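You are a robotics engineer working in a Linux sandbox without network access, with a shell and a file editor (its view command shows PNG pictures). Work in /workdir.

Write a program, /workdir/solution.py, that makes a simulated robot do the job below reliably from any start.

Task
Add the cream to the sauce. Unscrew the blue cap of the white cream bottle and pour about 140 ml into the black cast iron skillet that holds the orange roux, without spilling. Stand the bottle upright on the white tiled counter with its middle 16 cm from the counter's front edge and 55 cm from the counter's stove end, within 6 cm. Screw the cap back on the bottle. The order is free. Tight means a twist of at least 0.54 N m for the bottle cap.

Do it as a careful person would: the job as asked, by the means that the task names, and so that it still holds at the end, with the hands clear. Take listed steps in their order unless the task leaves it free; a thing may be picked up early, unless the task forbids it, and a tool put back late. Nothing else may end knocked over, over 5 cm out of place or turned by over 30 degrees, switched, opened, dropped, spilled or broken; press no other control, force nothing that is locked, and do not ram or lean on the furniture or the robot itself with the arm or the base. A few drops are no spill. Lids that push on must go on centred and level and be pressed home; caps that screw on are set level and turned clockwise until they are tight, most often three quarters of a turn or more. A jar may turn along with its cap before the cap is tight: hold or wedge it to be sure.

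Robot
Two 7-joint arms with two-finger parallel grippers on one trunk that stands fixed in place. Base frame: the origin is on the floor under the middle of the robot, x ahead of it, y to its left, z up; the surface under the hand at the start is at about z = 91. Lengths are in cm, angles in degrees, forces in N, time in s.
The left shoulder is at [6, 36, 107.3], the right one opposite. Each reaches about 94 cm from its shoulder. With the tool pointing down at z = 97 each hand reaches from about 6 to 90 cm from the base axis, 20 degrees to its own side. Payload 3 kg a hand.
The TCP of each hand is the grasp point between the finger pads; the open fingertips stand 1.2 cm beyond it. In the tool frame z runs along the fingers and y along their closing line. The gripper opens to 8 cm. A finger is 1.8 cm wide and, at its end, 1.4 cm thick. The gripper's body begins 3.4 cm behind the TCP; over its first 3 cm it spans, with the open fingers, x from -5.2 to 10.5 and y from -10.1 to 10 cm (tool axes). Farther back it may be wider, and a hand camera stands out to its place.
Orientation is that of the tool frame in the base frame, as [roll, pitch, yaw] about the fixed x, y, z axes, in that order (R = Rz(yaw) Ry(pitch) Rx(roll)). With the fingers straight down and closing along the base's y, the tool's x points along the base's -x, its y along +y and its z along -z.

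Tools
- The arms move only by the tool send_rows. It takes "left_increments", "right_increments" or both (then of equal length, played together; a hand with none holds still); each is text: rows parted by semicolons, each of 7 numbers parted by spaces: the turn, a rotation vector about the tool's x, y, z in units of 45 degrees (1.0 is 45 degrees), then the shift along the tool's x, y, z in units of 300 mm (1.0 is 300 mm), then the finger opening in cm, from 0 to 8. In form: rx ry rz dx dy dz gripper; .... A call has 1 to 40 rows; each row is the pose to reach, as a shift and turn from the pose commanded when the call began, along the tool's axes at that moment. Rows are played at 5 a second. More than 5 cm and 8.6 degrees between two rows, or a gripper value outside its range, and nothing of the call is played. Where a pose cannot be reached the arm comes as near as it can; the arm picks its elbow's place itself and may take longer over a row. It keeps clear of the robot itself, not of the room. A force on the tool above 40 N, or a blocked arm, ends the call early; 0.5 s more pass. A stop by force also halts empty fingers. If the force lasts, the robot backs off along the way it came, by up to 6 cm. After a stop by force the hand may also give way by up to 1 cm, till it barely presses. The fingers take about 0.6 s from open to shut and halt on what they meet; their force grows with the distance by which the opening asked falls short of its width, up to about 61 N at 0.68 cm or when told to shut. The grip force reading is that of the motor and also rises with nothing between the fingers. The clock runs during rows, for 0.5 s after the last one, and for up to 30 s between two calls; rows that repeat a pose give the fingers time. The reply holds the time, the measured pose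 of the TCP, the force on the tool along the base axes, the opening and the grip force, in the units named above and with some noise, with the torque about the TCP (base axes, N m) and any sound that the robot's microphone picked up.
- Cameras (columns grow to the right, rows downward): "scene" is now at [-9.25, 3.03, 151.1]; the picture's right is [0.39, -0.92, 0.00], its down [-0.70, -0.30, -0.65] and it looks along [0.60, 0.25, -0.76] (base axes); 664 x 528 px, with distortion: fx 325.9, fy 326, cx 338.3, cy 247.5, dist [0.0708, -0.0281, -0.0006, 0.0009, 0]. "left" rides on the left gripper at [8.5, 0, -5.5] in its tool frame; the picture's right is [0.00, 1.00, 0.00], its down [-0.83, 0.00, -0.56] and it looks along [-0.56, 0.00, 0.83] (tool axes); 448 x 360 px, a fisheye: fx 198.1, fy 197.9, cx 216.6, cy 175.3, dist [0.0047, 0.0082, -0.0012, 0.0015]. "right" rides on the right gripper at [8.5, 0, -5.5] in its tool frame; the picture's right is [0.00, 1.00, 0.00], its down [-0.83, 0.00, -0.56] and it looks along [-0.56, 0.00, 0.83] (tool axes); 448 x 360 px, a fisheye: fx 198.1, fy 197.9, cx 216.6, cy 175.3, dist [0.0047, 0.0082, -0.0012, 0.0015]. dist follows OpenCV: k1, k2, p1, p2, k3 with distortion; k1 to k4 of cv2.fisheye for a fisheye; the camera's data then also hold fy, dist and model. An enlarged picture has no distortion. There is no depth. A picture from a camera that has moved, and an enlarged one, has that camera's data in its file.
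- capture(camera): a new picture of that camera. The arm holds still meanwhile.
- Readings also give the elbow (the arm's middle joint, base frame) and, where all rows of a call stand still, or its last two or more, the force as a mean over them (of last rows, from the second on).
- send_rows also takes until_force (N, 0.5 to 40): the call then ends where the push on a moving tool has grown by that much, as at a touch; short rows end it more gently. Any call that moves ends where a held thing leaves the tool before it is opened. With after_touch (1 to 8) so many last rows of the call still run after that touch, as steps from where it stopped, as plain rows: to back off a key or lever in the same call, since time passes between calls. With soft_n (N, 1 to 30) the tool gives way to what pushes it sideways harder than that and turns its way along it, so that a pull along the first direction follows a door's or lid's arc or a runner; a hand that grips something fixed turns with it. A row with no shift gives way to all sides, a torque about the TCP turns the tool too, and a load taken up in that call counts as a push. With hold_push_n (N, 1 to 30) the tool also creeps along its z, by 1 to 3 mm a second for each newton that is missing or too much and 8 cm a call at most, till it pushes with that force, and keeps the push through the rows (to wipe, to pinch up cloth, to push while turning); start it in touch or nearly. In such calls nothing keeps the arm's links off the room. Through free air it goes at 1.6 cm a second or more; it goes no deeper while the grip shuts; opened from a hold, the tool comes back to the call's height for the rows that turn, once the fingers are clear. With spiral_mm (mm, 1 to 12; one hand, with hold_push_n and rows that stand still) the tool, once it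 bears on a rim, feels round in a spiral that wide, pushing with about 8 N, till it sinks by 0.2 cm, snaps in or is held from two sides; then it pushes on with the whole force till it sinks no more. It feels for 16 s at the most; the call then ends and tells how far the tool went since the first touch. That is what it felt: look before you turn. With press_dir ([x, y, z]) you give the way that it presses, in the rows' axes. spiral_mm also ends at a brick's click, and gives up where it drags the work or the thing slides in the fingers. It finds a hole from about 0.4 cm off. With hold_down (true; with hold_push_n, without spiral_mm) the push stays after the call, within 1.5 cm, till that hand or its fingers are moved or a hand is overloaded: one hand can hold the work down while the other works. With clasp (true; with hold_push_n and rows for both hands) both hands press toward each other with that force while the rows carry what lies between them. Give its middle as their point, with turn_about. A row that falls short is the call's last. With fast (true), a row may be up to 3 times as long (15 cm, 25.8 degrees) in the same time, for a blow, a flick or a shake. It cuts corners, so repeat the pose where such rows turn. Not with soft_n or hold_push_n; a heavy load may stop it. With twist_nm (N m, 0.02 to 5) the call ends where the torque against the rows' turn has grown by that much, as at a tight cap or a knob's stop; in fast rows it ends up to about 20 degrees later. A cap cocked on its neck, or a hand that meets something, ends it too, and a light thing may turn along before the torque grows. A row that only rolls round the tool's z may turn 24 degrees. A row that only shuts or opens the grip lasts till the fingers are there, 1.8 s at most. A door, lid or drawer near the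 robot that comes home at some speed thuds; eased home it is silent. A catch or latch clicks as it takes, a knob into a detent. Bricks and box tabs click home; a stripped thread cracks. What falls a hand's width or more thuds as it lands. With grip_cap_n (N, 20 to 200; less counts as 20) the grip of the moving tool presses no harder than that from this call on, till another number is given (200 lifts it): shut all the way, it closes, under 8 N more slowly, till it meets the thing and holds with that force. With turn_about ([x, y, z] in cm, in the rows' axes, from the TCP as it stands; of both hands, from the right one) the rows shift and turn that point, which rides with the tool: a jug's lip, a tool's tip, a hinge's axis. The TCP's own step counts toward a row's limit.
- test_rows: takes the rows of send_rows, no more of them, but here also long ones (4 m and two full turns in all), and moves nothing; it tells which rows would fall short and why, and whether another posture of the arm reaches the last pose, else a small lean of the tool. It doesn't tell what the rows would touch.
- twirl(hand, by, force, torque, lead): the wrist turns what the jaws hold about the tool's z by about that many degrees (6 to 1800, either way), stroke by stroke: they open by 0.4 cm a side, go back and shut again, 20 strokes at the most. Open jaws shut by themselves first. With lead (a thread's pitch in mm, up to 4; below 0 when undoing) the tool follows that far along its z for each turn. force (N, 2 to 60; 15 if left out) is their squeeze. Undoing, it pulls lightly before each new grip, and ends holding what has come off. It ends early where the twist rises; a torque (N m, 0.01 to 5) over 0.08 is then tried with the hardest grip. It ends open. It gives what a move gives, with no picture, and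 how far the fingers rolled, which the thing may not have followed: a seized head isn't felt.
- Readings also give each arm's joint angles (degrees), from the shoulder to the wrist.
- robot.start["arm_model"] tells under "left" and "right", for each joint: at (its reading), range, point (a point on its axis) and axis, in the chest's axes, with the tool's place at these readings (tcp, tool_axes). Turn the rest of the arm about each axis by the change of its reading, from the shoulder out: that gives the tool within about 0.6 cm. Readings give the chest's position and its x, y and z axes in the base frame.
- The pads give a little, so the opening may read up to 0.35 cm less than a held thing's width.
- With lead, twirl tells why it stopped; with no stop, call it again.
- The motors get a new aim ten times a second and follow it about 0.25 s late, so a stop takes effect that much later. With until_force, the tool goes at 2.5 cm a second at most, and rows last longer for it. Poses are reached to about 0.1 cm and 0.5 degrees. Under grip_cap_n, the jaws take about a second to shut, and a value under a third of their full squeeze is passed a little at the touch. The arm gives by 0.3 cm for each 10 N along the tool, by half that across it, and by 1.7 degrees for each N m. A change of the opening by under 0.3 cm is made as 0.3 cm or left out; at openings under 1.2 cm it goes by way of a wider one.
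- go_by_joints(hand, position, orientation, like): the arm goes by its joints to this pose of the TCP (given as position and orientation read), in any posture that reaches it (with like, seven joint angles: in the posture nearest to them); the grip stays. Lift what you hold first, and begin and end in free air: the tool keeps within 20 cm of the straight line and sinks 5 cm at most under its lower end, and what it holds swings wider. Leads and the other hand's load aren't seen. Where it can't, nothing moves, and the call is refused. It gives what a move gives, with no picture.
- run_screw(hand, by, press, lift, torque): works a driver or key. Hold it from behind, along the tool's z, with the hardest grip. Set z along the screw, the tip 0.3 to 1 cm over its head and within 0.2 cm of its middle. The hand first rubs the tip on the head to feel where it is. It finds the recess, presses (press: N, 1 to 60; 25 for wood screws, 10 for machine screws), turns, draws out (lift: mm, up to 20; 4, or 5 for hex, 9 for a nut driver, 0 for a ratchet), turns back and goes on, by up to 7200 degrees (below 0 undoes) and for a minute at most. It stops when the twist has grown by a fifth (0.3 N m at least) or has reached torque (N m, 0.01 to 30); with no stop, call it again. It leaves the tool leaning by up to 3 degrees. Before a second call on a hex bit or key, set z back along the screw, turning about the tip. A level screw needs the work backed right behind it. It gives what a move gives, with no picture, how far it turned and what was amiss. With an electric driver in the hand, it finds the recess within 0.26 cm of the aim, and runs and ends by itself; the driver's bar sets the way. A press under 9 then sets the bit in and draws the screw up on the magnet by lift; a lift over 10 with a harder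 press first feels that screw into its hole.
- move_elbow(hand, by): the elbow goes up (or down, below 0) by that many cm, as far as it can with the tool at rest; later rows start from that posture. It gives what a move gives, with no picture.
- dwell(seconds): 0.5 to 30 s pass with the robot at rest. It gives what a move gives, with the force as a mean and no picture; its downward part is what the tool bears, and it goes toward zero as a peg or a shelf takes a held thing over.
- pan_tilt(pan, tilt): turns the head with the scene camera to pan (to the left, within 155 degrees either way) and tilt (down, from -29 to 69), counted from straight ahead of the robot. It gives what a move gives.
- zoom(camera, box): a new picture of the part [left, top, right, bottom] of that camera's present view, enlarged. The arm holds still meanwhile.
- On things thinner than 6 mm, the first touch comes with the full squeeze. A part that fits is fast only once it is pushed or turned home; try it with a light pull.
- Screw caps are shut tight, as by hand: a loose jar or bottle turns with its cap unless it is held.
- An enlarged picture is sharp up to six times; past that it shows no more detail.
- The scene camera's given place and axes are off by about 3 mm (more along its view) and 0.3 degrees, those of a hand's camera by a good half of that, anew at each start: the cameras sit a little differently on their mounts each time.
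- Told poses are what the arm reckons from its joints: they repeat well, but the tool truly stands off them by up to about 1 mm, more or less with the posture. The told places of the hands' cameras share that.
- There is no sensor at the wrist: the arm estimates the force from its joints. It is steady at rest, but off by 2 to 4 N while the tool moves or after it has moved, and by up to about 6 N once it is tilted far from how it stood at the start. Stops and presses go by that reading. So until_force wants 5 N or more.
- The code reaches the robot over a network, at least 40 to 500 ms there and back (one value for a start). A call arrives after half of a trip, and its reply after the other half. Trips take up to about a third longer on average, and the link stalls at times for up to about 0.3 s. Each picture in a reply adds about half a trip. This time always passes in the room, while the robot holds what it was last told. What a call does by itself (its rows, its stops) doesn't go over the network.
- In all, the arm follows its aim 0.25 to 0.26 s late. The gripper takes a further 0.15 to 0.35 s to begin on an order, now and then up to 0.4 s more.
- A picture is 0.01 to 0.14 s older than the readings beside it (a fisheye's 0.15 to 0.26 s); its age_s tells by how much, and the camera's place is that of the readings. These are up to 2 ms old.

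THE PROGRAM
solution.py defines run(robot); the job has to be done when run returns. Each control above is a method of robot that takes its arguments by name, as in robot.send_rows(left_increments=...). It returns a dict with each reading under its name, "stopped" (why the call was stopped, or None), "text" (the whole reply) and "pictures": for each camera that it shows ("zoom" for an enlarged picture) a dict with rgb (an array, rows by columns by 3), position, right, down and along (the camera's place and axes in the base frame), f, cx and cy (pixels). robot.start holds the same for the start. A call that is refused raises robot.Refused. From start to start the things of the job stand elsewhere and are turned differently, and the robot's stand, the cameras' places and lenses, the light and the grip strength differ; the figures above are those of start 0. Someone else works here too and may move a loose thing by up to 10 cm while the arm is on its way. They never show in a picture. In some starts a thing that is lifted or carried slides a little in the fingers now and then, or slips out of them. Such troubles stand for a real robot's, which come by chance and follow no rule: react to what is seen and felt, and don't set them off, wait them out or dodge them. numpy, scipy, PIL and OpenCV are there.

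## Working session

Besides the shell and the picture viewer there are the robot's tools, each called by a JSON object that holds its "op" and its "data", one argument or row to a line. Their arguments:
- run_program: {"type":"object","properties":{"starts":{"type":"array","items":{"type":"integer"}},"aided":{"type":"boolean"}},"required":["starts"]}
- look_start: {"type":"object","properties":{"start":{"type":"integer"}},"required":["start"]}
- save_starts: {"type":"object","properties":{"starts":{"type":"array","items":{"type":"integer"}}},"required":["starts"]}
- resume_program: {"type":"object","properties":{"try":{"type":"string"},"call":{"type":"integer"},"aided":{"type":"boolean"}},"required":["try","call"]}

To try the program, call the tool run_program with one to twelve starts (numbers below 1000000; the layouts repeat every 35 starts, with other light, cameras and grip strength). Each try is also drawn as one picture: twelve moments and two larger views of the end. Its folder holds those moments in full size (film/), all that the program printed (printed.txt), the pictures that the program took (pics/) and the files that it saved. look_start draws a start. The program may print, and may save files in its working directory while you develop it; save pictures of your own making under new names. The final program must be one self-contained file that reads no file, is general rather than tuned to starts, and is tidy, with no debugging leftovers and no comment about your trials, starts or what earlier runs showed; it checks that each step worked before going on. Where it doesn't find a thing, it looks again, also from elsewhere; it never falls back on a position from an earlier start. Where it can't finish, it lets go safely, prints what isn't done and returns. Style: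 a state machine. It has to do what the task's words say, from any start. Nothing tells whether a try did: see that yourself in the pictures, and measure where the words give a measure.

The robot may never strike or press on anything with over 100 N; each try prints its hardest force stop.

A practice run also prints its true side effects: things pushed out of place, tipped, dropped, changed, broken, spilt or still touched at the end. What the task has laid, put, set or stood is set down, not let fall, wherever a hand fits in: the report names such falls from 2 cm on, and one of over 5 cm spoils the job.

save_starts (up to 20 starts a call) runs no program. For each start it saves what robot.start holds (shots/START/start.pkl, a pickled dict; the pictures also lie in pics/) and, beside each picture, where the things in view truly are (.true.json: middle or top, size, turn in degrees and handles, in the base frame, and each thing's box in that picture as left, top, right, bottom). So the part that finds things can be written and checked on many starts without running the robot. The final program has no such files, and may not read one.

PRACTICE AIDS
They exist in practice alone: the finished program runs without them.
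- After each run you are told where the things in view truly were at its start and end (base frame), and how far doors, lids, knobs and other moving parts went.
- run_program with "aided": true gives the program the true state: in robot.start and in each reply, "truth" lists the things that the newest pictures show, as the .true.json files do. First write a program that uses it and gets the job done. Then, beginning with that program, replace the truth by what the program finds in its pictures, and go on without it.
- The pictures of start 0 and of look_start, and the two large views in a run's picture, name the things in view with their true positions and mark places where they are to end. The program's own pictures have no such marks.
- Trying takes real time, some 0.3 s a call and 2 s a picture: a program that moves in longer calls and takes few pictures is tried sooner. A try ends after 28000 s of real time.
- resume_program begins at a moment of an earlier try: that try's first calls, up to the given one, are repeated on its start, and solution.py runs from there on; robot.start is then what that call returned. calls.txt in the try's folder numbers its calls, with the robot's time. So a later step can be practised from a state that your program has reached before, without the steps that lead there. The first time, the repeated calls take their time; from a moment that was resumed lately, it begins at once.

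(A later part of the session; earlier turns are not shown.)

```bash
cd /workdir && cat dev/p9_dev.py dev/datagrab.py dev/nopour.py dev/x1.py dev/depth.py dev/mont.py
```

```text
# ======== development logging
import time as _time
np.set_printoptions(precision=2, suppress=True, linewidth=220)
_log = open("log.txt", "a", buffering=1)
def L(*a): print(*a, file=_log)
_call = Rig.call
_n = [0]
def _logged(self, control, **k):
    w = _time.time(); r = _call(self, control, **k); _n[0] += 1
    R = self.readings
    hs = [h for h in SIDES if h + "_increments" in k or k.get("hand") == h]
    if control == "twirl": hs = list(SIDES)
    L("  #%d %s t=%s wall=%.0f" % (_n[0], control, r.get("t"), _time.time() - w), {a: b for a, b in k.items() if "incr" not in a})
    for h in hs:
        L("      ", h, R[h + "_position"], "z", self.pose(h)[1][:, 2], "F", R[h + "_contact_force"], "T", R[h + "_torque"], "w", R[h + "_width"], R[h + "_grasp_force"], "q", np.round(R[h + "_joint angles"]).astype(int), "el", np.round(R[h + "_elbow"]))
    ex = [l for l in r["text"].split("\n") if not l.startswith(("t:", "left_", "right_", "chest", "head", "taken", "left joints", "right joints")) and "times; it has" not in l]
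    if ex: L("       !!", ex)
    if control in ("capture", "zoom"):
        for t in r.get("truth", []):
            if t["name"] in ("crema bottle", "bottle cap", "cast iron skillet"): L("       truth", t["name"], t["centre"], "yaw", t["yaw"], "tilt", t["tilt"])
    return r
Rig.call = _logged
def _wrap(name, show=lambda r: r):
    f = globals()[name]
    def g(*a, **k):
        r = f(*a, **k); L("    ", name, "->", show(r)); return r
    globals()[name] = g
for _f in ("fit_cap", "fit_mouth", "find_skillet", "find_counter"): _wrap(_f)
_wrap("level_evidence", lambda e: (LEVEL_DEPTHS[e.argmax()].round(2).item(), e.max().round(2).item(), e[np.abs(LEVEL_DEPTHS - LEVEL_DEPTHS[e.argmax()]) > .4].max().round(2).item()))
import functools as _ft, inspect as _insp
def _state(name):
    f = getattr(Job, name)
    @_ft.wraps(f)
    def g(self, *a, **k):
        L("STATE", name, _time.strftime("%X"), "t", self.rig.readings["t"], {k: (round(float(v), 2) if isinstance(v, float) else v) for k, v in vars(self).items() if k in ("cap", "full", "left_over", "tilt", "brim", "mouth_in_hand", "cap_in_hand") and v is not None})
        return f(self, *a, **k)
    setattr(Job, name, g)
_names = [n for n, v in vars(Job).items() if _insp.isfunction(v)]
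for _f in _names[_names.index("survey"):]: _state(_f)

import pickle as _pk, sys as _sys
_zoom = Rig.zoom
def _z(self, name, point, radius):
    p = _zoom(self, name, point, radius)
    f = _sys._getframe(1)
    _pk.dump(dict(pic=p, name=name, point=point, who=(f.f_code.co_name, f.f_back.f_code.co_name), poses={h: self.pose(h) for h in SIDES}, truth={t["name"]: t for t in self.readings.get("truth", [])}), open("z_%03d.pkl" % _n[0], "wb"))
    return p
Rig.zoom = _z
_sd=Job.set_down
def set_down(self,h,H):
    self.rig.capture(h);return _sd(self,h,H)
Job.set_down=set_down
_g=Job.recap
def recap(self):
    find_cap(self.rig.zoom('left',self.rig.pose('left')[0],3.5));return _g(self)
Job.recap=recap
_p=Job.pour
def pour(self):
    self.rig.capture('right');return _p(self)
Job.pour=pour
_c2=Rig.call
def _c3(self,control,**k):
    if control=='dwell': self.zoom('scene',self.pose('right')[0]+self.pose('right')[1][:,0]*9,16)
    r=_c2(self,control,**k)
    if control=='dwell': self.zoom('scene',self.pose('right')[0]+self.pose('right')[1][:,0]*9,16);self.capture('right')
    return r
Rig.call=_c3
DOSE = -1.0
Job.dosed = property(lambda self: self.full is not None)

def run(robot):
    class R2:
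        def __getattr__(s,n): return getattr(robot,n)
    r=R2(); st=dict(robot.start); st.update(robot.dwell(seconds=.5)); st['pictures']={c:robot.capture(camera=c)['pictures'][c] for c in('scene','left','right')}; r.start=st
    j=Job(r);g=j.rig;g.jaws=dict(left=0.,right=0.)
    j.pan,j.handle=np.array([28.75,22.25,96.]),280.;j.full=j.left_over=350.
    axes=tool_axes(190.,90.)
    def views(tag):
        m=j.mouth()
        for h,off in [(5,[0,0,0]),(7,-1.8*level_dir(100.)),(7,-3.4*level_dir(100.)),(7,-1.8*level_dir(160.)),(7,-1.8*level_dir(40.)),(7,1.8*level_dir(100.))]:
            g.move('left',(m+h*UP+off-axes@[8.5,0,-5.5],axes),step=3);g.zoom('left',m,2.6)
        g.move('left',(m+10*UP,axes),j.rest('left'))
    def weigh(tag):
        p,A=g.pose('right');rng=np.random.default_rng(1);out=[]
        g.move('right',(p+4*UP,A),step=2)
        for i in range(70):
            q=p+4*UP+rng.uniform(-1,1,3);B=Rotation.from_rotvec(rng.uniform(-1.5,1.5,3),degrees=True).as_matrix()@A
            g.play({'right':[(q,B)]*4});out.append([*g.readings['right_contact_force'],*g.readings['right_torque']])
        np.save(tag,out);print(tag,np.mean(out,0),np.std(out,0));g.move('right',(p+4*UP,A));j.set_down('right',HOLD_H)
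    views('a');weigh('before')
    g.face(10,5);g.face(35,0);g.face(10,45)
    j.pour();views('b');weigh('after')
    g.release('right');g.shift('right',-14*g.pose('right')[1][:,2],step=1.5);g.zoom('right',at_height(j.mouth()+14*g.pose('right')[1][:,2],98),10)
import sys,re,numpy as np,glob
np.set_printoptions(precision=2,suppress=True)
for d in sys.argv[1:]:
    out=[];st='';p=z=None;last=None
    for l in open(d+'/log.txt'):
        if l.startswith('STATE'): st=l.split()[1]
        m=re.match(r'\s+right (\[.*?\]) z \[(.*?)\].* w ([\d.]+)',l)
        if m: p=np.array(eval(m[1]));z=np.array(m[2].split(),float);w=float(m[3])
        m=re.match(r'\s+truth crema bottle (\[.*?\]) yaw (\S+) tilt (\S+)',l)
        if m and p is not None:
            b=np.array(eval(m[1]))
            if st in('hold_body',): s=f'{st}{b[:2]}y{m[2]}'
            elif 7<w<7.6 and abs(z[2])<.1: s=f'{st}:d{(b-p)@z:.2f},h{9.07-(b-p)[2]:.1f},y{m[2]},t{m[3]}'
            else: continue
            if s!=last: out.append(s)
            last=s
    print(d,*out[:12])
import sys,glob,cv2,numpy as np
out,cols,w=sys.argv[1],int(sys.argv[2]),int(sys.argv[3])
fs=[f for a in sys.argv[4:] for f in sorted(glob.glob(a))]
h=int(w*.8);rows=(len(fs)+cols-1)//cols
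M=np.zeros((rows*h,cols*w,3),np.uint8)
for i,f in enumerate(fs):
    im=cv2.imread(f);s=min(w/im.shape[1],h/im.shape[0]);im=cv2.resize(im,None,fx=s,fy=s,interpolation=cv2.INTER_AREA if s<1 else cv2.INTER_CUBIC)[:h,:w].copy()
    parts=f.split('/');tag=(parts[-3].split('start')[-1]+' ' if len(parts)>2 else '')+parts[-1][:-4]
    cv2.putText(im,tag,(3,14),0,.45,(0,255,0),1)
    M[i//cols*h:i//cols*h+im.shape[0],i%cols*w:i%cols*w+im.shape[1]]=im
cv2.imwrite(out,M)
```

View /workdir/start0/pics/000_scene.png

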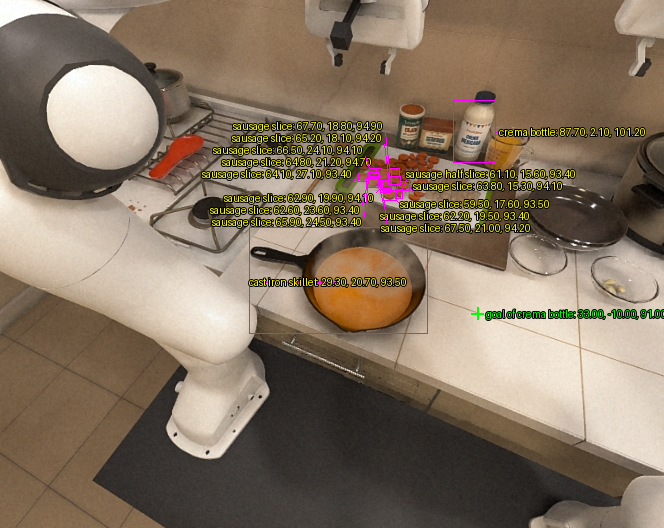

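```bash
cd /workdir && ls runs/014_start4 runs/014_start4/film && cut -c1-260 runs/014_start4/log.txt | head -230
```

```text
runs/014_start4:
calls.txt
film
film.png
log.txt
pics
printed.txt
solution.py
z_001.pkl
z_003.pkl
z_005.pkl
z_011.pkl
z_013.pkl
z_024.pkl
z_026.pkl
z_031.pkl
z_036.pkl
z_043.pkl
z_045.pkl
z_056.pkl
z_058.pkl
z_060.pkl
z_062.pkl
z_064.pkl
z_066.pkl
z_068.pkl
z_070.pkl
z_072.pkl
z_074.pkl
z_076.pkl
z_078.pkl
z_080.pkl
z_082.pkl
z_084.pkl
z_086.pkl
z_088.pkl
z_090.pkl
z_092.pkl
z_094.pkl

runs/014_start4/film:
00_0s.png
01_14s.png
02_25s.png
03_39s.png
04_51s.png
05_95s.png
06_106s.png
07_114s.png
08_128s.png
09_145s.png
10_161s.png
11_177s.png
STATE survey 03:07:57 t 0.0 {'mouth_in_hand': array([11.64,  0.  ,  0.45]), 'brim': 0.65}
     find_counter -> (array([21.45, 34.44, 91.  ]), np.float64(0.5))
     find_skillet -> (array([33.25,  3.  , 96.  ]), np.float64(88.0))
STATE find_bottle 03:07:57 t 0.0 {'mouth_in_hand': array([11.64,  0.  ,  0.45]), 'brim': 0.65}
  #1 zoom t=None wall=5 {'camera': 'scene', 'box': [308, 92, 419, 180]}
       truth crema bottle [92.6, -7.9, 101.2] yaw -86.0 tilt 0
       truth cast iron skillet [33.9, 9.3, 93.5] yaw 92.0 tilt 0
STATE approach 03:08:02 t 0.0 {'cap': array([ 92.68,  -7.99, 109.17]), 'mouth_in_hand': array([11.64,  0.  ,  0.45]), 'brim': 0.65}
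  #2 send_rows t=6.9 wall=9 {}
       left [42.01, 35.99, 124.03] z [-0.  0. -1.] F [-0.9, -0.1, 1.5] T [-0.19, 0.06, -0.03] w 8.0 0.0 q [  6 -35  -4 127  -2  88  13] el [ -5.  38. 138.]
       right [81.52, -14.67, 111.63] z [0.86 0.52 0.  ] F [-2.9, 2.3, -1.3] T [-0.06, -0.24, -0.85] w 8.0 0.0 q [ 10  24   4  97 149  35  24] el [ 26. -32. 133.]
STATE grip_cap 03:08:12 t 6.9 {'cap': array([ 92.68,  -7.99, 109.17]), 'mouth_in_hand': array([11.64,  0.  ,  0.45]), 'brim': 0.65}
  #3 zoom t=None wall=6 {'camera': 'right', 'box': [138, 99, 297, 227]}
       truth crema bottle [92.6, -7.9, 101.2] yaw -86.0 tilt 0
       truth cast iron skillet [33.9, 9.3, 93.5] yaw 92.0 tilt 0
       truth bottle cap [92.6, -7.9, 109.9] yaw -86.0 tilt 0
     fit_cap -> [ 92.49  -8.14 109.99]
  #4 send_rows t=9.1 wall=3 {}
       right [87.4, -11.31, 109.99] z [ 0.85  0.52 -0.  ] F [-3.5, 3.3, -3.3] T [-0.02, -0.5, -0.94] w 8.0 0.1 q [ 13  38   4  78 147  29  26] el [ 31. -30. 127.]
  #5 zoom t=None wall=3 {'camera': 'right', 'box': [148, 129, 284, 238]}
       truth crema bottle [92.6, -7.9, 101.2] yaw -86.0 tilt 0
       truth cast iron skillet [33.9, 9.3, 93.5] yaw 92.0 tilt 0
       truth bottle cap [92.6, -7.9, 109.9] yaw -86.0 tilt 0
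     fit_cap -> [ 92.45  -8.13 110.02]
  #6 send_rows t=11.2 wall=3 {}
       right [92.33, -8.15, 110.0] z [0.85 0.52 0.  ] F [-3.9, 3.2, -0.8] T [-0.19, -0.23, -0.92] w 8.0 0.1 q [ 16  53   4  53 139  20  36] el [ 35. -27. 120.]
  #7 send_rows t=13.5 wall=5 {'grip_cap_n': 45}
       right [92.32, -8.14, 109.99] z [0.85 0.52 0.  ] F [-3.7, 3.2, -0.6] T [-0.14, -0.18, -0.92] w 4.7 42.3 q [ 16  53   4  53 139  20  36] el [ 35. -27. 120.]
STATE carry 03:08:32 t 13.5 {'cap': array([ 92.45,  -8.13, 110.02]), 'mouth_in_hand': array([11.64,  0.  ,  0.45]), 'brim': 0.65}
  #8 send_rows t=15.2 wall=8 {}
       right [91.35, -8.16, 113.47] z [0.85 0.52 0.  ] F [-2.7, 2.9, -1.2] T [-0.07, -0.23, -0.88] w 3.12 0.0 q [ 16  49   5  56 138  18  37] el [ 34. -27. 122.]
       !! ['stopped in row 6 (right hand): the held thing left the tool; the commanded pose is now the measured one']
  #9 send_rows t=17.1 wall=3 {}
       right [91.35, -8.15, 113.46] z [0.85 0.52 0.  ] F [-3.0, 2.7, -2.2] T [-0.04, -0.31, -0.88] w 8.0 0.0 q [ 16  49   5  56 138  18  37] el [ 34. -27. 122.]
  #10 send_rows t=19.0 wall=3 {}
       right [84.55, -12.33, 113.46] z [0.85 0.52 0.  ] F [-3.6, 2.8, -1.4] T [-0.07, -0.31, -0.87] w 8.0 0.1 q [ 11  30   6  86 147  29  26] el [ 28. -31. 131.]
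STATE grip_cap 03:08:45 t 19.0 {'cap': array([ 91.44,  -8.11, 108.67]), 'mouth_in_hand': array([11.64,  0.  ,  0.45]), 'brim': 0.65}
  #11 zoom t=None wall=8 {'camera': 'right', 'box': [126, 138, 306, 283]}
       truth crema bottle [92.2, -7.9, 101.2] yaw -86.0 tilt 0
       truth cast iron skillet [33.9, 9.3, 93.5] yaw 92.0 tilt 0
       truth bottle cap [92.2, -7.9, 109.9] yaw -86.0 tilt 0
     fit_cap -> [ 91.99  -8.15 109.99]
  #12 send_rows t=20.9 wall=2 {}
       right [86.86, -11.25, 110.0] z [0.85 0.52 0.  ] F [-3.2, 1.6, -1.4] T [-0.11, -0.23, -0.77] w 8.0 0.1 q [ 12  37   5  80 148  30  25] el [ 31. -30. 128.]
  #13 zoom t=None wall=3 {'camera': 'right', 'box': [149, 129, 285, 239]}
       truth crema bottle [92.2, -7.9, 101.2] yaw -86.0 tilt 0
       truth cast iron skillet [33.9, 9.3, 93.5] yaw 92.0 tilt 0
       truth bottle cap [92.2, -7.9, 109.9] yaw -86.0 tilt 0
     fit_cap -> [ 91.98  -8.14 109.98]
  #14 send_rows t=23.1 wall=3 {}
       right [91.87, -8.22, 109.82] z [0.85 0.53 0.  ] F [-3.2, 1.0, -1.3] T [-0.09, -0.31, -0.67] w 8.0 0.1 q [ 15  51   5  56 140  21  34] el [ 35. -28. 121.]
  #15 send_rows t=25.4 wall=4 {'grip_cap_n': 45}
       right [91.86, -8.21, 109.84] z [0.85 0.53 0.  ] F [-3.4, 1.3, -1.5] T [-0.12, -0.37, -0.68] w 4.68 41.5 q [ 15  51   5  56 140  21  34] el [ 35. -28. 121.]
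STATE carry 03:09:06 t 25.4 {'cap': array([ 91.98,  -8.14, 109.98]), 'mouth_in_hand': array([11.64,  0.  ,  0.45]), 'brim': 0.65}
  #16 send_rows t=27.3 wall=12 {}
       right [90.9, -8.16, 113.36] z [0.85 0.53 0.  ] F [-4.1, 1.4, -6.9] T [0.08, -0.3, -0.78] w 4.68 41.6 q [ 15  47   6  58 138  19  36] el [ 34. -28. 123.]
  #17 send_rows t=32.4 wall=16 {}
       right [37.88, -20.49, 113.57] z [-0.17  0.99 -0.  ] F [-4.1, 0.7, -6.2] T [0.4, -0.17, -0.97] w 4.7 42.1 q [ -1 -22  -9 154  74 102  46] el [  2. -37. 140.]
  #18 capture t=None wall=5 {'camera': 'right'}
       truth crema bottle [37.7, -20.2, 105.0] yaw -19.0 tilt 1
       truth cast iron skillet [33.9, 9.3, 93.5] yaw 92.0 tilt 0
       truth bottle cap [37.8, -20.1, 113.6] yaw -19.0 tilt 1
STATE set_down 03:09:39 t 32.4 {'cap': array([ 91.98,  -8.14, 109.98]), 'mouth_in_hand': array([11.64,  0.  ,  0.45]), 'brim': 0.65}
  #19 send_rows t=34.4 wall=6 {}
       right [37.93, -20.49, 110.14] z [-0.17  0.99 -0.  ] F [-5.0, 0.3, -5.0] T [0.31, -0.17, -0.98] w 4.68 41.8 q [ -1 -17 -10 155  73 101  41] el [  4. -37. 140.]
  #20 send_rows t=36.9 wall=6 {'until_force': 8}
       right [37.85, -20.56, 108.72] z [-0.17  0.98 -0.  ] F [-4.8, 0.7, -6.7] T [0.55, -0.17, -0.97] w 4.68 41.9 q [ -1 -15 -10 155  73 101  39] el [  5. -37. 140.]
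       !! ["stopped in row 9 (right hand): the force on the tool changed by as much as was asked; the commanded pose now lies on the row's line, as far along as the tool got"]
  #21 send_rows t=38.5 wall=3 {}
       right [37.87, -20.47, 108.67] z [-0.17  0.99 -0.  ] F [-4.7, -0.1, -2.5] T [0.57, -0.18, -1.01] w 8.0 0.1 q [ -1 -15 -10 155  73 101  39] el [  5. -37. 140.]
  #22 send_rows t=40.5 wall=12 {}
       right [39.24, -28.36, 108.69] z [-0.17  0.99 -0.  ] F [-4.6, -0.5, -2.1] T [0.41, -0.19, -1.04] w 8.0 0.1 q [ -6  -9 -16 148  63 109  37] el [  9. -39. 140.]
STATE hold_body 03:10:05 t 40.5 {'cap': array([ 37.83, -20.46, 108.67]), 'mouth_in_hand': array([11.64,  0.  ,  0.45]), 'brim': 0.65}
  #23 send_rows t=43.1 wall=4 {}
       right [47.83, -25.05, 110.66] z [-0.91  0.42 -0.  ] F [-2.5, -2.2, -1.7] T [0.21, -0.12, -0.59] w 8.0 0.1 q [  2  27  -4  95  39 142  30] el [ 28. -36. 132.]
  #24 zoom t=None wall=3 {'camera': 'right', 'box': [166, 128, 267, 209]}
       truth crema bottle [37.8, -20.2, 100.0] yaw -19.0 tilt 0
       truth cast iron skillet [33.9, 9.3, 93.5] yaw 92.0 tilt 0
       truth bottle cap [37.8, -20.2, 108.7] yaw -19.0 tilt 0
     fit_cap -> [ 37.89 -20.24 108.89]
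  #25 send_rows t=46.1 wall=4 {}
       right [39.81, -31.12, 110.72] z [-0.18  0.98 -0.  ] F [-4.2, 0.5, -2.5] T [0.57, -0.2, -1.05] w 8.0 0.1 q [ -9  -9 -18 145  60 112  39] el [  8. -39. 140.]
  #26 zoom t=None wall=4 {'camera': 'right', 'box': [168, 129, 268, 210]}
       truth crema bottle [37.8, -20.2, 100.0] yaw -19.0 tilt 0
       truth cast iron skillet [33.9, 9.3, 93.5] yaw 92.0 tilt 0
       truth bottle cap [37.8, -20.2, 108.7] yaw -19.0 tilt 0
     fit_cap -> [ 37.79 -20.51 108.91]
  #27 send_rows t=48.6 wall=3 {}
       right [38.68, -26.65, 97.51] z [-0.18  0.98  0.  ] F [-4.3, 0.0, -2.0] T [0.53, -0.16, -0.91] w 8.0 0.1 q [ -5   8 -14 149  64 103  20] el [ 18. -39. 138.]
  #28 send_rows t=51.2 wall=4 {}
       right [37.73, -20.68, 97.53] z [-0.18  0.98  0.  ] F [-3.9, -0.7, -2.9] T [0.55, -0.13, -0.93] w 8.0 0.1 q [ -1   4  -9 154  72  98  21] el [ 17. -37. 138.]
  #29 send_rows t=53.2 wall=5 {'grip_cap_n': 200}
       right [37.77, -20.68, 97.53] z [-0.17  0.98  0.  ] F [-3.3, 0.4, -2.5] T [0.52, -0.12, -0.88] w 7.38 54.3 q [ -1   4  -9 154  72  98  21] el [ 17. -37. 138.]
STATE uncap 03:10:32 t 53.2 {'cap': array([ 37.58, -20.28, 108.67]), 'mouth_in_hand': array([11.64,  0.  ,  0.45]), 'brim': 0.65}
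  #30 send_rows t=57.3 wall=9 {}
       left [37.7, -20.22, 113.03] z [-0.  0. -1.] F [-1.9, -0.3, 1.3] T [0.05, -0.02, 0.09] w 6.0 0.0 q [ 29  19  38  88 -12  77  78] el [ 18.  24. 135.]
  #31 zoom t=None wall=6 {'camera': 'left', 'box': [139, 134, 292, 257]}
       truth crema bottle [37.7, -20.2, 100.0] yaw -19.0 tilt 0
       truth cast iron skillet [33.9, 9.3, 93.5] yaw 92.0 tilt 0
       truth bottle cap [37.7, -20.2, 108.7] yaw -19.0 tilt 0
     fit_cap -> None
     fit_cap -> [ 36.41 -20.65 109.89]
  #32 send_rows t=59.8 wall=5 {}
       left [37.73, -20.2, 108.98] z [ 0. -0. -1.] F [-1.1, -1.2, 1.0] T [0.17, -0.15, 0.04] w 6.0 0.1 q [ 28  20  37  94 -13  70  78] el [ 18.  24. 135.]
  #33 twirl t=94.6 wall=84 {'hand': 'left', 'by': -900, 'force': 30, 'torque': 2.5, 'lead': -3}
       left [37.64, -20.18, 109.88] z [ 0. -0. -1.] F [-2.1, -0.2, -1.2] T [0.07, -0.07, 0.15] w 4.68 26.8 q [38 18 26 93 -8 71 96] el [ 17.  23. 135.]
       right [37.7, -20.67, 97.54] z [-0.17  0.98 -0.  ] F [-4.0, 0.3, -1.5] T [0.53, -0.14, -0.95] w 7.38 54.1 q [ -1   4  -9 154  72  98  21] el [ 17. -37. 138.]
       !! ['fingers rolled: -380.0', 'strokes: 3', 'stopped: it has come off its thread and is still held']
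  #34 send_rows t=97.3 wall=10 {'until_force': 12, 'grip_cap_n': 30}
       left [37.62, -20.18, 112.84] z [ 0. -0. -1.] F [0.3, -1.5, -1.1] T [0.42, 0.06, 0.03] w 4.68 32.5 q [38 17 26 90 -8 75 96] el [ 17.  23. 135.]
STATE gauge 03:12:25 t 97.3 {'cap': array([ 37.58, -20.28, 108.67]), 'mouth_in_hand': array([11.64,  0.  ,  0.45]), 'cap_in_hand': array([ 0.04, -0.03,  0.  ]), 'brim': 0.65}
  #35 send_rows t=99.2 wall=5 {}
       left [41.94, -19.45, 113.75] z [-0. -0. -1.] F [-2.5, -1.1, -0.5] T [0.15, -0.19, 0.06] w 4.68 31.9 q [35 21 27 83 -9 78 73] el [ 19.  23. 134.]
  #36 zoom t=None wall=4 {'camera': 'left', 'box': [153, 82, 280, 184]}
       truth crema bottle [37.6, -20.2, 100.1] yaw -19.0 tilt 0
       truth cast iron skillet [33.9, 9.3, 93.5] yaw 92.0 tilt 0
       truth bottle cap [41.9, -19.4, 113.4] yaw -19.0 tilt 0
     fit_mouth -> [ 37.59 -20.44 109.4 ]
     level_evidence -> (7.78, 0.84, 0.07)
  #37 capture t=None wall=4 {'camera': 'right'}
       truth crema bottle [37.6, -20.2, 100.1] yaw -19.0 tilt 0
       truth cast iron skillet [33.9, 9.3, 93.5] yaw 92.0 tilt 0
       truth bottle cap [41.9, -19.4, 113.4] yaw -19.0 tilt 0
STATE pour 03:12:39 t 99.2 {'cap': array([ 37.58, -20.28, 108.67]), 'mouth_in_hand': array([11.64,  0.  ,  0.45]), 'cap_in_hand': array([ 0.04, -0.03,  0.  ]), 'full': 422.33, 'left_over': 422.33, 'brim': 0.65}
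  #38 send_rows t=104.1 wall=13 {}
       left [42.0, 35.98, 124.08] z [ 0.  0. -1.] F [-2.2, -3.1, -0.1] T [0.44, -0.17, 0.07] w 4.64 30.7 q [ 10 -36  -7 127  -4  88  15] el [ -5.  39. 138.]
  #39 send_rows t=106.2 wall=7 {}
       right [37.66, -20.71, 104.02] z [-0.17  0.98  0.  ] F [-4.2, 0.6, -5.3] T [0.38, -0.15, -0.98] w 7.38 54.4 q [ -1  -8 -10 156  72 100  31] el [ 10. -37. 140.]
  #40 capture t=None wall=5 {'camera': 'scene'}
       truth crema bottle [37.6, -20.2, 106.6] yaw -19.0 tilt 0
       truth cast iron skillet [33.9, 9.3, 93.5] yaw 92.0 tilt 0
       truth bottle cap [42.0, 36.0, 123.6] yaw -16.0 tilt 0
     find_skillet -> (array([33.25,  3.  , 96.  ]), np.float64(88.0))
  #41 send_rows t=109.6 wall=10 {}
       right [40.07, -6.73, 105.12] z [-0.4   0.58 -0.71] F [-3.1, -0.8, -4.9] T [0.27, -0.43, -0.39] w 7.38 53.4 q [ 12 -11  12 138  50  72  55] el [  8. -34. 140.]
  #42 send_rows t=114.3 wall=48 {}
       right [41.18, -8.32, 102.32] z [-0.06  0.08 -1.  ] F [0.2, 0.0, -3.9] T [0.09, -0.04, 0.0] w 7.38 53.8 q [ 10 -15  26 141  15  54  81] el [  4. -33. 140.]
  #43 zoom t=None wall=24 {'camera': 'scene', 'box': [261, 194, 430, 328]}
       truth crema bottle [39.7, -6.2, 102.1] yaw 32.0 tilt 85
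       truth cast iron skillet [33.9, 9.3, 93.5] yaw 92.0 tilt 0
       truth bottle cap [42.0, 36.0, 123.6] yaw -16.0 tilt 0
  #44 dwell t=120.2 wall=224 {'seconds': 5}
  #45 zoom t=None wall=8 {'camera': 'scene', 'box': [261, 194, 430, 328]}
       truth crema bottle [39.7, -6.2, 102.2] yaw 32.0 tilt 84
       truth cast iron skillet [33.9, 9.3, 93.5] yaw 92.0 tilt 0
       truth bottle cap [42.0, 36.0, 123.6] yaw -16.0 tilt 0
  #46 capture t=None wall=8 {'camera': 'right'}
       truth crema bottle [39.7, -6.2, 102.2] yaw 32.0 tilt 84
       truth cast iron skillet [33.9, 9.3, 93.5] yaw 92.0 tilt 0
       truth bottle cap [42.0, 36.0, 123.6] yaw -16.0 tilt 0
  #47 send_rows t=123.1 wall=38 {}
       right [40.1, -6.77, 105.09] z [-0.41  0.58 -0.71] F [-2.5, -1.5, -4.2] T [0.47, -0.27, -0.53] w 7.36 54.1 q [ 12 -10  12 137  49  73  55] el [  8. -34. 140.]
  #48 send_rows t=126.2 wall=12 {}
       right [37.64, -20.71, 104.0] z [-0.17  0.99 -0.  ] F [-5.5, 0.3, -4.3] T [0.32, -0.23, -1.14] w 7.36 53.0 q [  0  -8 -10 156  72  99  31] el [ 10. -38. 140.]
  #49 capture t=None wall=6 {'camera': 'right'}
       truth crema bottle [37.6, -20.4, 105.7] yaw -17.0 tilt 1
       truth cast iron skillet [33.9, 9.3, 93.5] yaw 92.0 tilt 0
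       truth bottle cap [42.0, 36.0, 123.6] yaw -16.0 tilt 0
STATE set_down 03:19:22 t 126.2 {'cap': array([ 37.58, -20.28, 108.67]), 'mouth_in_hand': array([11.64,  0.  ,  0.45]), 'cap_in_hand': array([ 0.04, -0.03,  0.  ]), 'full': 422.33, 'left_over': 422.33, 'tilt': 84.41, 'brim': 0.65}
  #50 send_rows t=128.3 wall=7 {}
       right [37.66, -20.71, 99.02] z [-0.17  0.99 -0.  ] F [-4.2, 0.9, -5.3] T [0.42, -0.2, -1.01] w 7.36 52.9 q [  0   1 -10 154  72  98  23] el [ 15. -37. 139.]
  #51 send_rows t=130.1 wall=10 {'until_force': 8}
       right [37.62, -20.75, 98.43] z [-0.17  0.99 -0.  ] F [-5.1, 0.8, -4.9] T [0.36, -0.2, -1.12] w 7.36 53.3 q [  0   2 -10 154  72  98  22] el [ 15. -37. 139.]
       !! ["stopped in row 5 (right hand): the force on the tool changed by as much as was asked; the commanded pose now lies on the row's line, as far along as the tool got"]
  #52 send_rows t=131.4 wall=5 {'until_force': 8}
       right [37.62, -20.71, 98.4] z [-0.17  0.99 -0.  ] F [-5.1, 1.0, -4.0] T [0.26, -0.24, -1.09] w 7.36 53.0 q [  0   2 -10 154  72  98  22] el [ 15. -37. 139.]
       !! ["stopped in row 3 (right hand): the force on the tool changed by as much as was asked; the commanded pose now lies on the row's line, as far along as the tool got"]
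  #53 send_rows t=132.8 wall=4 {'until_force': 8}
       right [37.64, -20.67, 98.36] z [-0.17  0.99 -0.  ] F [-4.1, 0.6, -3.5] T [0.35, -0.22, -1.0] w 7.36 53.2 q [  0   2 -10 154  72  98  22] el [ 15. -37. 139.]
       !! ["stopped in row 4 (right hand): the force on the tool changed by as much as was asked; the commanded pose now lies on the row's line, as far along as the tool got"]
  #54 send_rows t=136.7 wall=14 {}
       left [37.51, -20.18, 119.92] z [ 0.  0. -1.] F [-2.1, 0.7, 1.1] T [0.04, -0.14, 0.15] w 4.64 30.2 q [ 33  19  35  78 -11  86  77] el [ 17.  23. 135.]
STATE gauge 03:20:02 t 136.7 {'cap': array([ 37.58, -20.28, 108.67]), 'mouth_in_hand': array([11.64,  0.  ,  0.45]), 'cap_in_hand': array([ 0.04, -0.03,  0.  ]), 'full': 422.33, 'left_over': 422.33, 'tilt': 84.41, 'brim': 0.65}
  #55 send_rows t=138.6 wall=10 {}
       left [41.9, -19.42, 114.59] z [-0.  0. -1.] F [-2.6, -1.4, 1.6] T [0.09, -0.26, 0.06] w 4.64 31.2 q [ 31  22  33  82 -12  80  74] el [ 19.  23. 134.]
  #56 zoom t=None wall=4 {'camera': 'left', 'box': [152, 81, 280, 183]}
       truth crema bottle [37.6, -20.3, 100.1] yaw -17.0 tilt 1
       truth cast iron skillet [33.9, 9.3, 93.5] yaw 92.0 tilt 0
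       truth bottle cap [41.9, -19.4, 114.0] yaw -16.0 tilt 0
     fit_mouth -> [ 37.61 -20.64 109.39]
     level_evidence -> (9.2, 0.17, 0.13)
  #57 send_rows t=140.6 wall=5 {}
       left [43.44, -19.15, 114.48] z [ 0.  0. -1.] F [-3.2, -2.0, 0.3] T [0.16, -0.21, 0.06] w 4.64 30.5 q [ 30  23  32  80 -12  80  73] el [ 20.  23. 134.]
  #58 zoom t=None wall=4 {'camera': 'left', 'box': [149, 50, 284, 159]}
       truth crema bottle [37.6, -20.3, 100.1] yaw -17.0 tilt 1
       truth cast iron skillet [33.9, 9.3, 93.5] yaw 92.0 tilt 0
       truth bottle cap [43.4, -19.1, 114.0] yaw -16.0 tilt 0
     fit_mouth -> [ 37.6  -20.67 109.42]
     level_evidence -> (8.98, 0.18, 0.18)
  #59 send_rows t=142.6 wall=5 {}
       left [40.36, -19.68, 114.57] z [-0.01  0.   -1.  ] F [-1.1, 0.2, 1.3] T [0.12, -0.03, 0.14] w 4.64 30.5 q [ 31  20  33  84 -11  79  75] el [ 19.  23. 135.]
  #60 zoom t=None wall=3 {'camera': 'left', 'box': [156, 109, 276, 206]}
       truth crema bottle [37.6, -20.3, 100.1] yaw -17.0 tilt 1
       truth cast iron skillet [33.9, 9.3, 93.5] yaw 92.0 tilt 0
       truth bottle cap [40.4, -19.7, 114.1] yaw -16.0 tilt 0
     fit_mouth -> [ 37.57 -20.65 109.47]
     level_evidence -> (10.55, 0.29, 0.25)
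  #61 send_rows t=144.5 wall=5 {}
       left [44.61, -18.96, 114.56] z [ 0.01  0.   -1.  ] F [-2.0, 0.1, -1.1] T [0.08, -0.11, 0.08] w 4.64 30.7 q [ 31  24  32  79 -13  81  72] el [ 20.  22. 133.]
  #62 zoom t=None wall=4 {'camera': 'left', 'box': [148, 26, 285, 136]}
       truth crema bottle [37.6, -20.4, 100.1] yaw -17.0 tilt 1
       truth cast iron skillet [33.9, 9.3, 93.5] yaw 92.0 tilt 0
       truth bottle cap [44.6, -18.9, 114.1] yaw -16.0 tilt 0
     fit_mouth -> [ 37.62 -20.67 109.44]
     level_evidence -> (10.85, 0.12, 0.05)
STATE gauge 03:20:44 t 144.5 {'cap': array([ 37.58, -20.28, 108.67]), 'mouth_in_hand': array([11.64,  0.  ,  0.45]), 'cap_in_hand': array([ 0.04, -0.03,  0.  ]), 'full': 422.33, 'left_over': 422.33, 'tilt': 84.41, 'brim': 0.65}
  #63 send_rows t=146.5 wall=6 {}
       left [41.82, -19.46, 114.55] z [-0. -0. -1.] F [-1.0, -1.0, -0.1] T [0.21, 0.04, 0.18] w 4.64 30.8 q [ 31  22  32  82 -11  80  74] el [ 19.  23. 134.]
  #64 zoom t=None wall=3 {'camera': 'left', 'box': [153, 83, 280, 185]}
       truth crema bottle [37.6, -20.3, 100.1] yaw -17.0 tilt 1
       truth cast iron skillet [33.9, 9.3, 93.5] yaw 92.0 tilt 0
       truth bottle cap [41.8, -19.4, 114.0] yaw -16.0 tilt 0
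     fit_mouth -> [ 37.59 -20.66 109.47]
     level_evidence -> (10.63, 0.14, 0.13)
  #65 send_rows t=148.5 wall=4 {}
       left [43.46, -19.08, 114.52] z [-0. -0. -1.] F [-3.1, -1.1, -0.5] T [0.16, -0.3, 0.02] w 4.64 30.3 q [ 31  23  32  80 -12  80  72] el [ 20.  23. 134.]
  #66 zoom t=None wall=3 {'camera': 'left', 'box': [148, 50, 282, 158]}
       truth crema bottle [37.6, -20.4, 100.1] yaw -17.0 tilt 1
       truth cast iron skillet [33.9, 9.3, 93.5] yaw 92.0 tilt 0
       truth bottle cap [43.4, -19.1, 114.0] yaw -16.0 tilt 0
     fit_mouth -> [ 37.59 -20.69 109.45]
     level_evidence -> (9.05, 0.13, 0.11)
  #67 send_rows t=150.6 wall=5 {}
       left [40.4, -19.7, 114.59] z [ 0.  0. -1.] F [0.0, -2.4, 0.6] T [0.22, 0.14, -0.04] w 4.64 30.5 q [ 32  20  32  84 -11  79  75] el [ 18.  23. 135.]
  #68 zoom t=None wall=8 {'camera': 'left', 'box': [157, 108, 277, 205]}
       truth crema bottle [37.6, -20.3, 100.1] yaw -17.0 tilt 1
       truth cast iron skillet [33.9, 9.3, 93.5] yaw 92.0 tilt 0
       truth bottle cap [40.4, -19.7, 114.1] yaw -16.0 tilt 0
     fit_mouth -> [ 37.55 -20.65 109.44]
     level_evidence -> (10.95, 0.38, 0.17)
```

View /workdir/runs/014_start4/film.png

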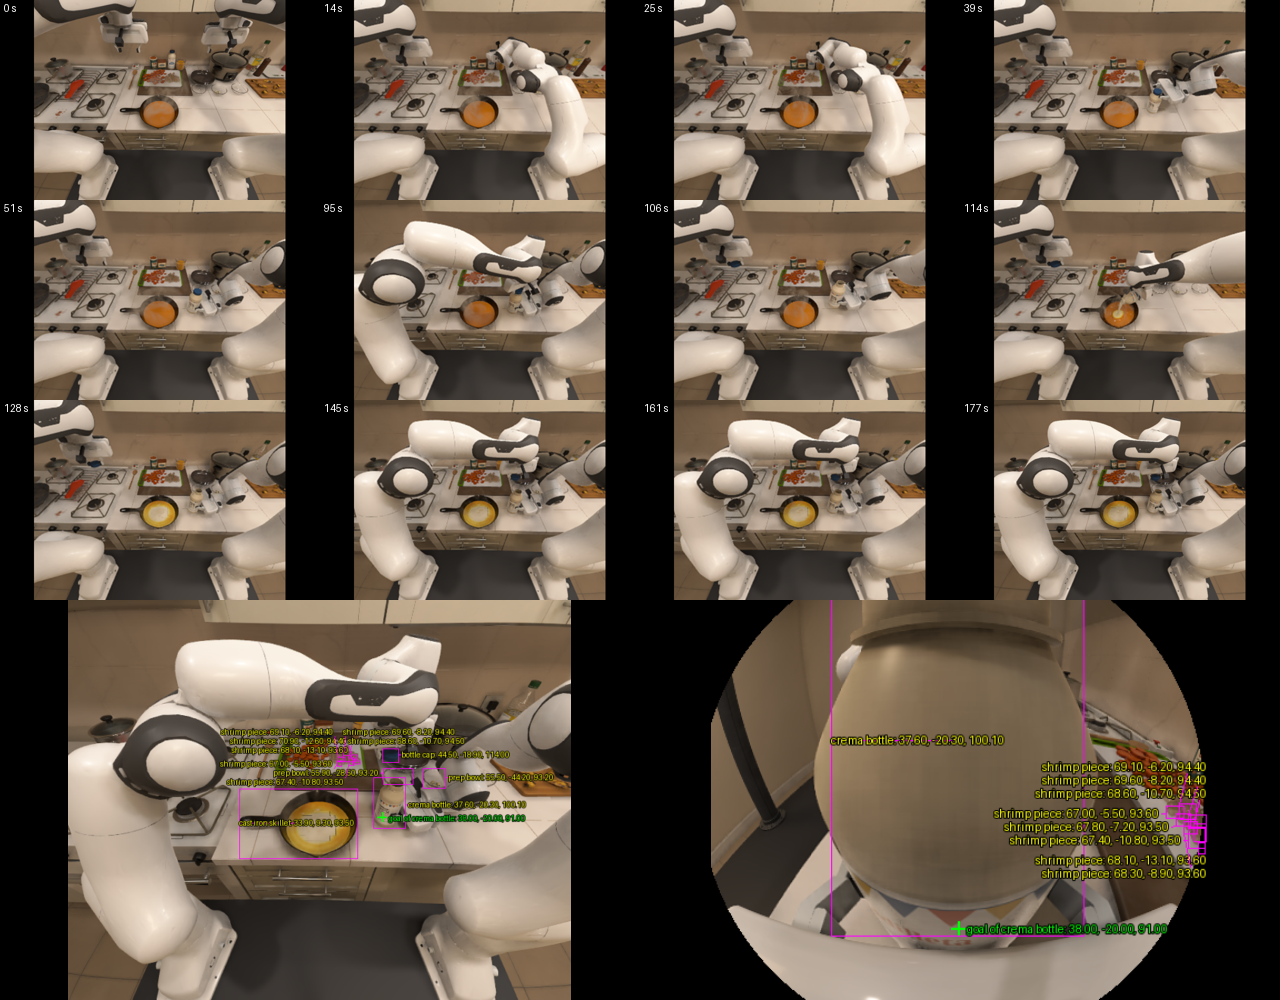

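```bash
cd /workdir && cat runs/014_start4/printed.txt; cat runs/015_start3/printed.txt; grep -h "left the tool" -B3 runs/01[345]*/log.txt | cut -c1-200; python3 dev/depth.py runs/013* runs/014*; cat dev/kin.py; cat dev/t1.py
```

```text
Stopped: the step 'gauge' keeps failing
Poured about 0 ml.
Not done: pouring the cream.
Not done: screwing the cap on.
Not done: standing the bottle at its place.
before [ 4.94 -1.29 -2.06  0.09  0.22  0.04] [0.93 0.95 0.88 0.09 0.06 0.11]
after [ 4.71 -1.56 -0.77  0.12  0.22  0.02] [0.81 0.96 0.92 0.1  0.07 0.1 ]
       !! ['stops so far: 1']
  #18 send_rows t=29.6 wall=19 {}
       left [67.52, 1.05, 113.44] z [ 0.75 -0.66  0.  ] F [1.3, 1.3, -1.3] T [-0.06, -0.11, 0.02] w 1.9 0.1 q [ 16  10  13 114 158  36  15] el [ 19.  31. 137.]
       !! ['stops so far: 1', 'stopped in row 8 (left hand): the held thing left the tool; the commanded pose is now the measured one']
--
STATE carry 03:08:32 t 13.5 {'cap': array([ 92.45,  -8.13, 110.02]), 'mouth_in_hand': array([11.64,  0.  ,  0.45]), 'brim': 0.65}
  #8 send_rows t=15.2 wall=8 {}
       right [91.35, -8.16, 113.47] z [0.85 0.52 0.  ] F [-2.7, 2.9, -1.2] T [-0.07, -0.23, -0.88] w 3.12 0.0 q [ 16  49   5  56 138  18  37] el [ 34. -27. 122.]
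       !! ['stopped in row 6 (right hand): the held thing left the tool; the commanded pose is now the measured one']
--
STATE carry 03:10:10 t 13.1 {'cap': array([ 92.68,   6.77, 109.86]), 'mouth_in_hand': array([11.64,  0.  ,  0.45]), 'brim': 0.65}
  #8 send_rows t=14.8 wall=7 {}
       left [91.55, 6.79, 113.29] z [ 0.85 -0.52  0.  ] F [1.2, 1.3, 1.7] T [-0.15, -0.16, -0.14] w 3.09 0.0 q [ 17  51   5  52 137  16  37] el [ 34.  27. 121.]
       !! ['stopped in row 6 (left hand): the held thing left the tool; the commanded pose is now the measured one']
runs/013_start1 hold_body[ 37.5 -16.1]y-20.0 gauge:d0.56,h6.4,y-19.0,t0
runs/013_start6
runs/014_start2 hold_body[ 37.3 -16.4]y-18.0 uncap:d0.36,h6.6,y-18.0,t0 gauge:d0.30,h6.6,y-18.0,t0 pour:d0.33,h6.6,y-18.0,t0 pour:d0.28,h6.9,y-17.0,t0 gauge:d0.35,h6.9,y-17.0,t0
runs/014_start26 hold_body[ 38.3 -25. ]y-15.0 uncap:d0.72,h6.4,y-15.0,t0 gauge:d0.68,h6.4,y-15.0,t0 pour:d0.69,h6.5,y-15.0,t0 pour:d0.88,h6.6,y-11.0,t1 gauge:d0.91,h6.5,y-10.0,t1 pour:d0.87,h6.5,y-10.0,t1 pour:d0.90,h6.6,y-11.0,t1 gauge:d0.81,h6.6,y-11.0,t1 pour:d0.90,h6.5,y-11.0,t1 pour:d0.96,h6.6,y-8.0,t1 gauge:d0.98,h6.6,y-8.0,t1
runs/014_start3 hold_body[ 31.7 -11.1]y-116.0 uncap:d0.29,h6.6,y-116.0,t0 gauge:d0.29,h6.5,y-116.0,t0 pour:d0.36,h6.5,y-116.0,t0 pour:d0.33,h6.6,y-118.0,t0 gauge:d0.22,h6.6,y-118.0,t0
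runs/014_start4 hold_body[ 37.8 -20.2]y-19.0 uncap:d0.48,h6.6,y-19.0,t0 gauge:d0.48,h6.5,y-19.0,t0 pour:d0.51,h6.5,y-19.0,t0 pour:d0.31,h7.4,y-17.0,t1 gauge:d0.37,h7.3,y-17.0,t1 gauge:d0.27,h7.3,y-17.0,t1 gauge:d0.37,h7.3,y-17.0,t1 gauge:d0.27,h7.3,y-17.0,t1 gauge:d0.37,h7.3,y-17.0,t1 gauge:d0.27,h7.3,y-17.0,t1 gauge:d0.37,h7.3,y-17.0,t1
runs/014_start6 hold_body[37.6 -5.3]y-133.0 uncap:d0.44,h6.6,y-133.0,t0 gauge:d0.43,h6.5,y-132.0,t0 pour:d0.35,h6.6,y-132.0,t0 pour:d0.47,h6.6,y-130.0,t0 gauge:d0.43,h6.5,y-130.0,t0 pour:d0.45,h6.6,y-130.0,t0 pour:d0.49,h6.6,y-130.0,t0 gauge:d0.39,h6.6,y-130.0,t0 gauge:d0.49,h6.6,y-130.0,t0 gauge:d0.39,h6.6,y-130.0,t0 gauge:d0.49,h6.6,y-130.0,t0
runs/014_start7 hold_body[38.4 -9. ]y-132.0 uncap:d0.49,h6.6,y-132.0,t0 gauge:d0.49,h6.5,y-131.0,t0 pour:d0.43,h6.6,y-131.0,t0 pour:d0.47,h6.6,y-131.0,t0 gauge:d0.48,h6.6,y-131.0,t0
import numpy as np, pickle
from scipy.spatial.transform import Rotation as Rot
class Arm:
    def __init__(s, start, hand):
        m=start['arm_model'][hand]
        s.at=np.array(m['at']); s.rng=np.array(m['range'])
        s.pt=np.array(m['point'])+start['chest position']
        s.ax=np.array(m['axis']); s.ax/=np.linalg.norm(s.ax,axis=1)[:,None]
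        s.tcp=np.array(m['tcp'])+start['chest position']
        s.R=Rot.from_matrix(np.array(m['tool_axes']).T).as_matrix()
    def fk(s,q):
        R=np.eye(3);t=np.zeros(3);P=[];A=[]
        for i in range(7):
            P.append(R@s.pt[i]+t);A.append(R@s.ax[i])
            Ri=Rot.from_rotvec(s.ax[i]*np.radians(q[i]-s.at[i])).as_matrix()
            t=t+R@(s.pt[i]-Ri@s.pt[i]);R=R@Ri
        return R@s.tcp+t,R@s.R,np.array(P),np.array(A)
    def ik(s,p,R,q0,it=200):
        q=np.array(q0,float)
        for _ in range(it):
            pp,RR,P,A=s.fk(q)
            e=np.r_[(p-pp)/30,Rot.from_matrix(R@RR.T).as_rotvec()]
            if np.linalg.norm(e)<1e-4:break
            J=np.r_[np.cross(A,pp-P).T/30,A.T]
            dq=J.T@np.linalg.solve(J@J.T+1e-3*np.eye(6),e)
            dq*=min(1,0.2/np.abs(dq).max())
            q=np.clip(q+np.degrees(dq),s.rng[:,0],s.rng[:,1])
        return q,np.linalg.norm(e[:3])*30,np.degrees(np.linalg.norm(e[3:]))
def aim(yaw,pitch):
    y,p=np.radians([yaw,pitch])
    z=np.array([np.cos(y)*np.cos(p),np.sin(y)*np.cos(p),-np.sin(p)])
    x=np.array([np.cos(y)*np.sin(p),np.sin(y)*np.sin(p),np.cos(p)])
    return np.c_[x,np.cross(z,x),z]
from kin import *
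np.set_printoptions(precision=1,suppress=True,linewidth=200)
st=pickle.load(open('../shots/0/start.pkl','rb'))
R=Arm(st,'right');L=Arm(st,'left')
for h,A,p in [('right',R,[92.6,-2.9,109.3]),('left',L,[92.6,2.1,109.3]),('left',L,[87.6,2.1,109.3])]:
    p=np.array(p);d=p-A.pt[0];yaw=np.degrees(np.arctan2(d[1],d[0]))
    for pitch in [10,23,35,45,55]:
        q,e,er=A.ik(p,aim(yaw,pitch),[20,60,0,50,0,20,-180])
        print(h,pitch,q,round(e,2),round(er,1),A.fk(q)[2][[3,5]].ravel())
print()
rng=np.random.default_rng(0)
for g in [[33,-10,99],[38,-25,99],[38,-5,99]]:
  for yaw in [45,60,75,90,110]:
    sols=[]
    for k in range(30):
        q0=[rng.uniform(-40,40),rng.uniform(-20,30),rng.uniform(-30,30),150,rng.uniform(-150,150),rng.uniform(0,120),rng.uniform(-200,110)]
        q,e,er=R.ik(np.array(g,float),aim(yaw,0),q0)
        if e<.05 and er<.1: sols.append((-R.fk(q)[2][3][2],q))
    sols.sort(key=lambda a:a[0])
    seen=[]
    for z,q in sols:
        if all(np.abs(q-s).max()>80 for s in seen):
            seen.append(q);print(g,yaw,q,R.fk(q)[2][[3,5]].ravel())
```

```bash
cd /workdir && ls runs/015_start3/pics/*.png | tr '\n' ' '; python3 dev/mont.py /tmp/m.png 6 260 'runs/015_start3/pics/*zoom*.png'; cat dev/t13.py; grep -n "zoom\|dwell" -B2 runs/015_start3/log.txt | grep -o "#[0-9]* [a-z_]* t=[0-9.None]*" | tr '\n' ';'
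```

```text
runs/015_start3/pics/066_scene.png runs/015_start3/pics/067_left.png runs/015_start3/pics/068_right.png runs/015_start3/pics/070_zoom.png runs/015_start3/pics/072_zoom.png runs/015_start3/pics/074_zoom.png runs/015_start3/pics/077_zoom.png runs/015_start3/pics/079_zoom.png runs/015_start3/pics/081_zoom.png runs/015_start3/pics/170_scene.png runs/015_start3/pics/172_scene.png runs/015_start3/pics/174_scene.png runs/015_start3/pics/177_scene.png runs/015_start3/pics/189_zoom.png runs/015_start3/pics/191_zoom.png runs/015_start3/pics/193_zoom.png runs/015_start3/pics/195_zoom.png runs/015_start3/pics/197_zoom.png runs/015_start3/pics/199_zoom.png runs/015_start3/pics/284_zoom.png from p1_head import *
import pickle,glob,sys
np.set_printoptions(precision=2,suppress=True,linewidth=200)
Z=[pickle.load(open(f,'rb')) for f in sorted(glob.glob(f'../runs/015_start3/z_*.pkl'))][:12]
ims=[]
for z in Z:
    pic=z['pic'];mouth=fit_mouth(pic,z['point']);print(mouth,z['point'])
    if mouth is None: mouth=z['point']
    eye = pic["position"]
    sector = level_dir(np.arange(-80, 280, 1.))
    D=np.arange(6,16,.04)
    wall = mouth + BORE_R * sector[None] - D[:, None, None] * UP
    visible = np.ones(wall.shape[:2], bool)
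    for h in (mouth[2], mouth[2] - NECK_LENGTH):
        crossing = eye + (wall - eye) * ((h - eye[2]) / (wall[..., 2:] - eye[2]))
        visible &= np.linalg.norm((crossing - mouth)[..., :2], axis=2) < MOUTH_R +.1
    view = sample(log_brightness(pic, 0.5), project(pic, wall))
    ims.append(np.clip((np.nan_to_num(view)-2.8)*150,0,255)*visible);z['m']=mouth
cv2.imwrite('../tmp/a.png',np.vstack([np.hstack(ims[i:i+3]) for i in (0,3,6,9)]).astype(np.uint8))
exec(open('t12.py').read().split('for s in')[0].split('linewidth=200)')[1].replace('-100.0, 100.0','-180.,180').replace(',70)',',40)'))
S=Z[6:10];m=np.mean([z['m'] for z in S],0);d0=12.7
E,V=map(np.vstack,zip(*[edge(z['pic'],m,d0) for z in S]))
def res(p):
    P=E+V*((m[2]-p[2]-E[:,2])/V[:,2])[:,None]-m-p[0]*level_dir(10.)-p[1]*level_dir(100.)
    return np.hypot(P[:,0],P[:,1])-p[3]
f=least_squares(res,[0,0,d0,3.65],loss='cauchy',f_scale=.02);print(len(E),f.x,np.median(abs(f.fun)))
#2 zoom t=None;#4 zoom t=None;#6 zoom t=None;#8 zoom t=None;#10 zoom t=None;#12 zoom t=None;#99 dwell t=278.0;#106 zoom t=None;#108 zoom t=None;#110 zoom t=None;#112 zoom t=None;#114 zoom t=None;#116 zoom t=None;#194 zoom t=None;
```

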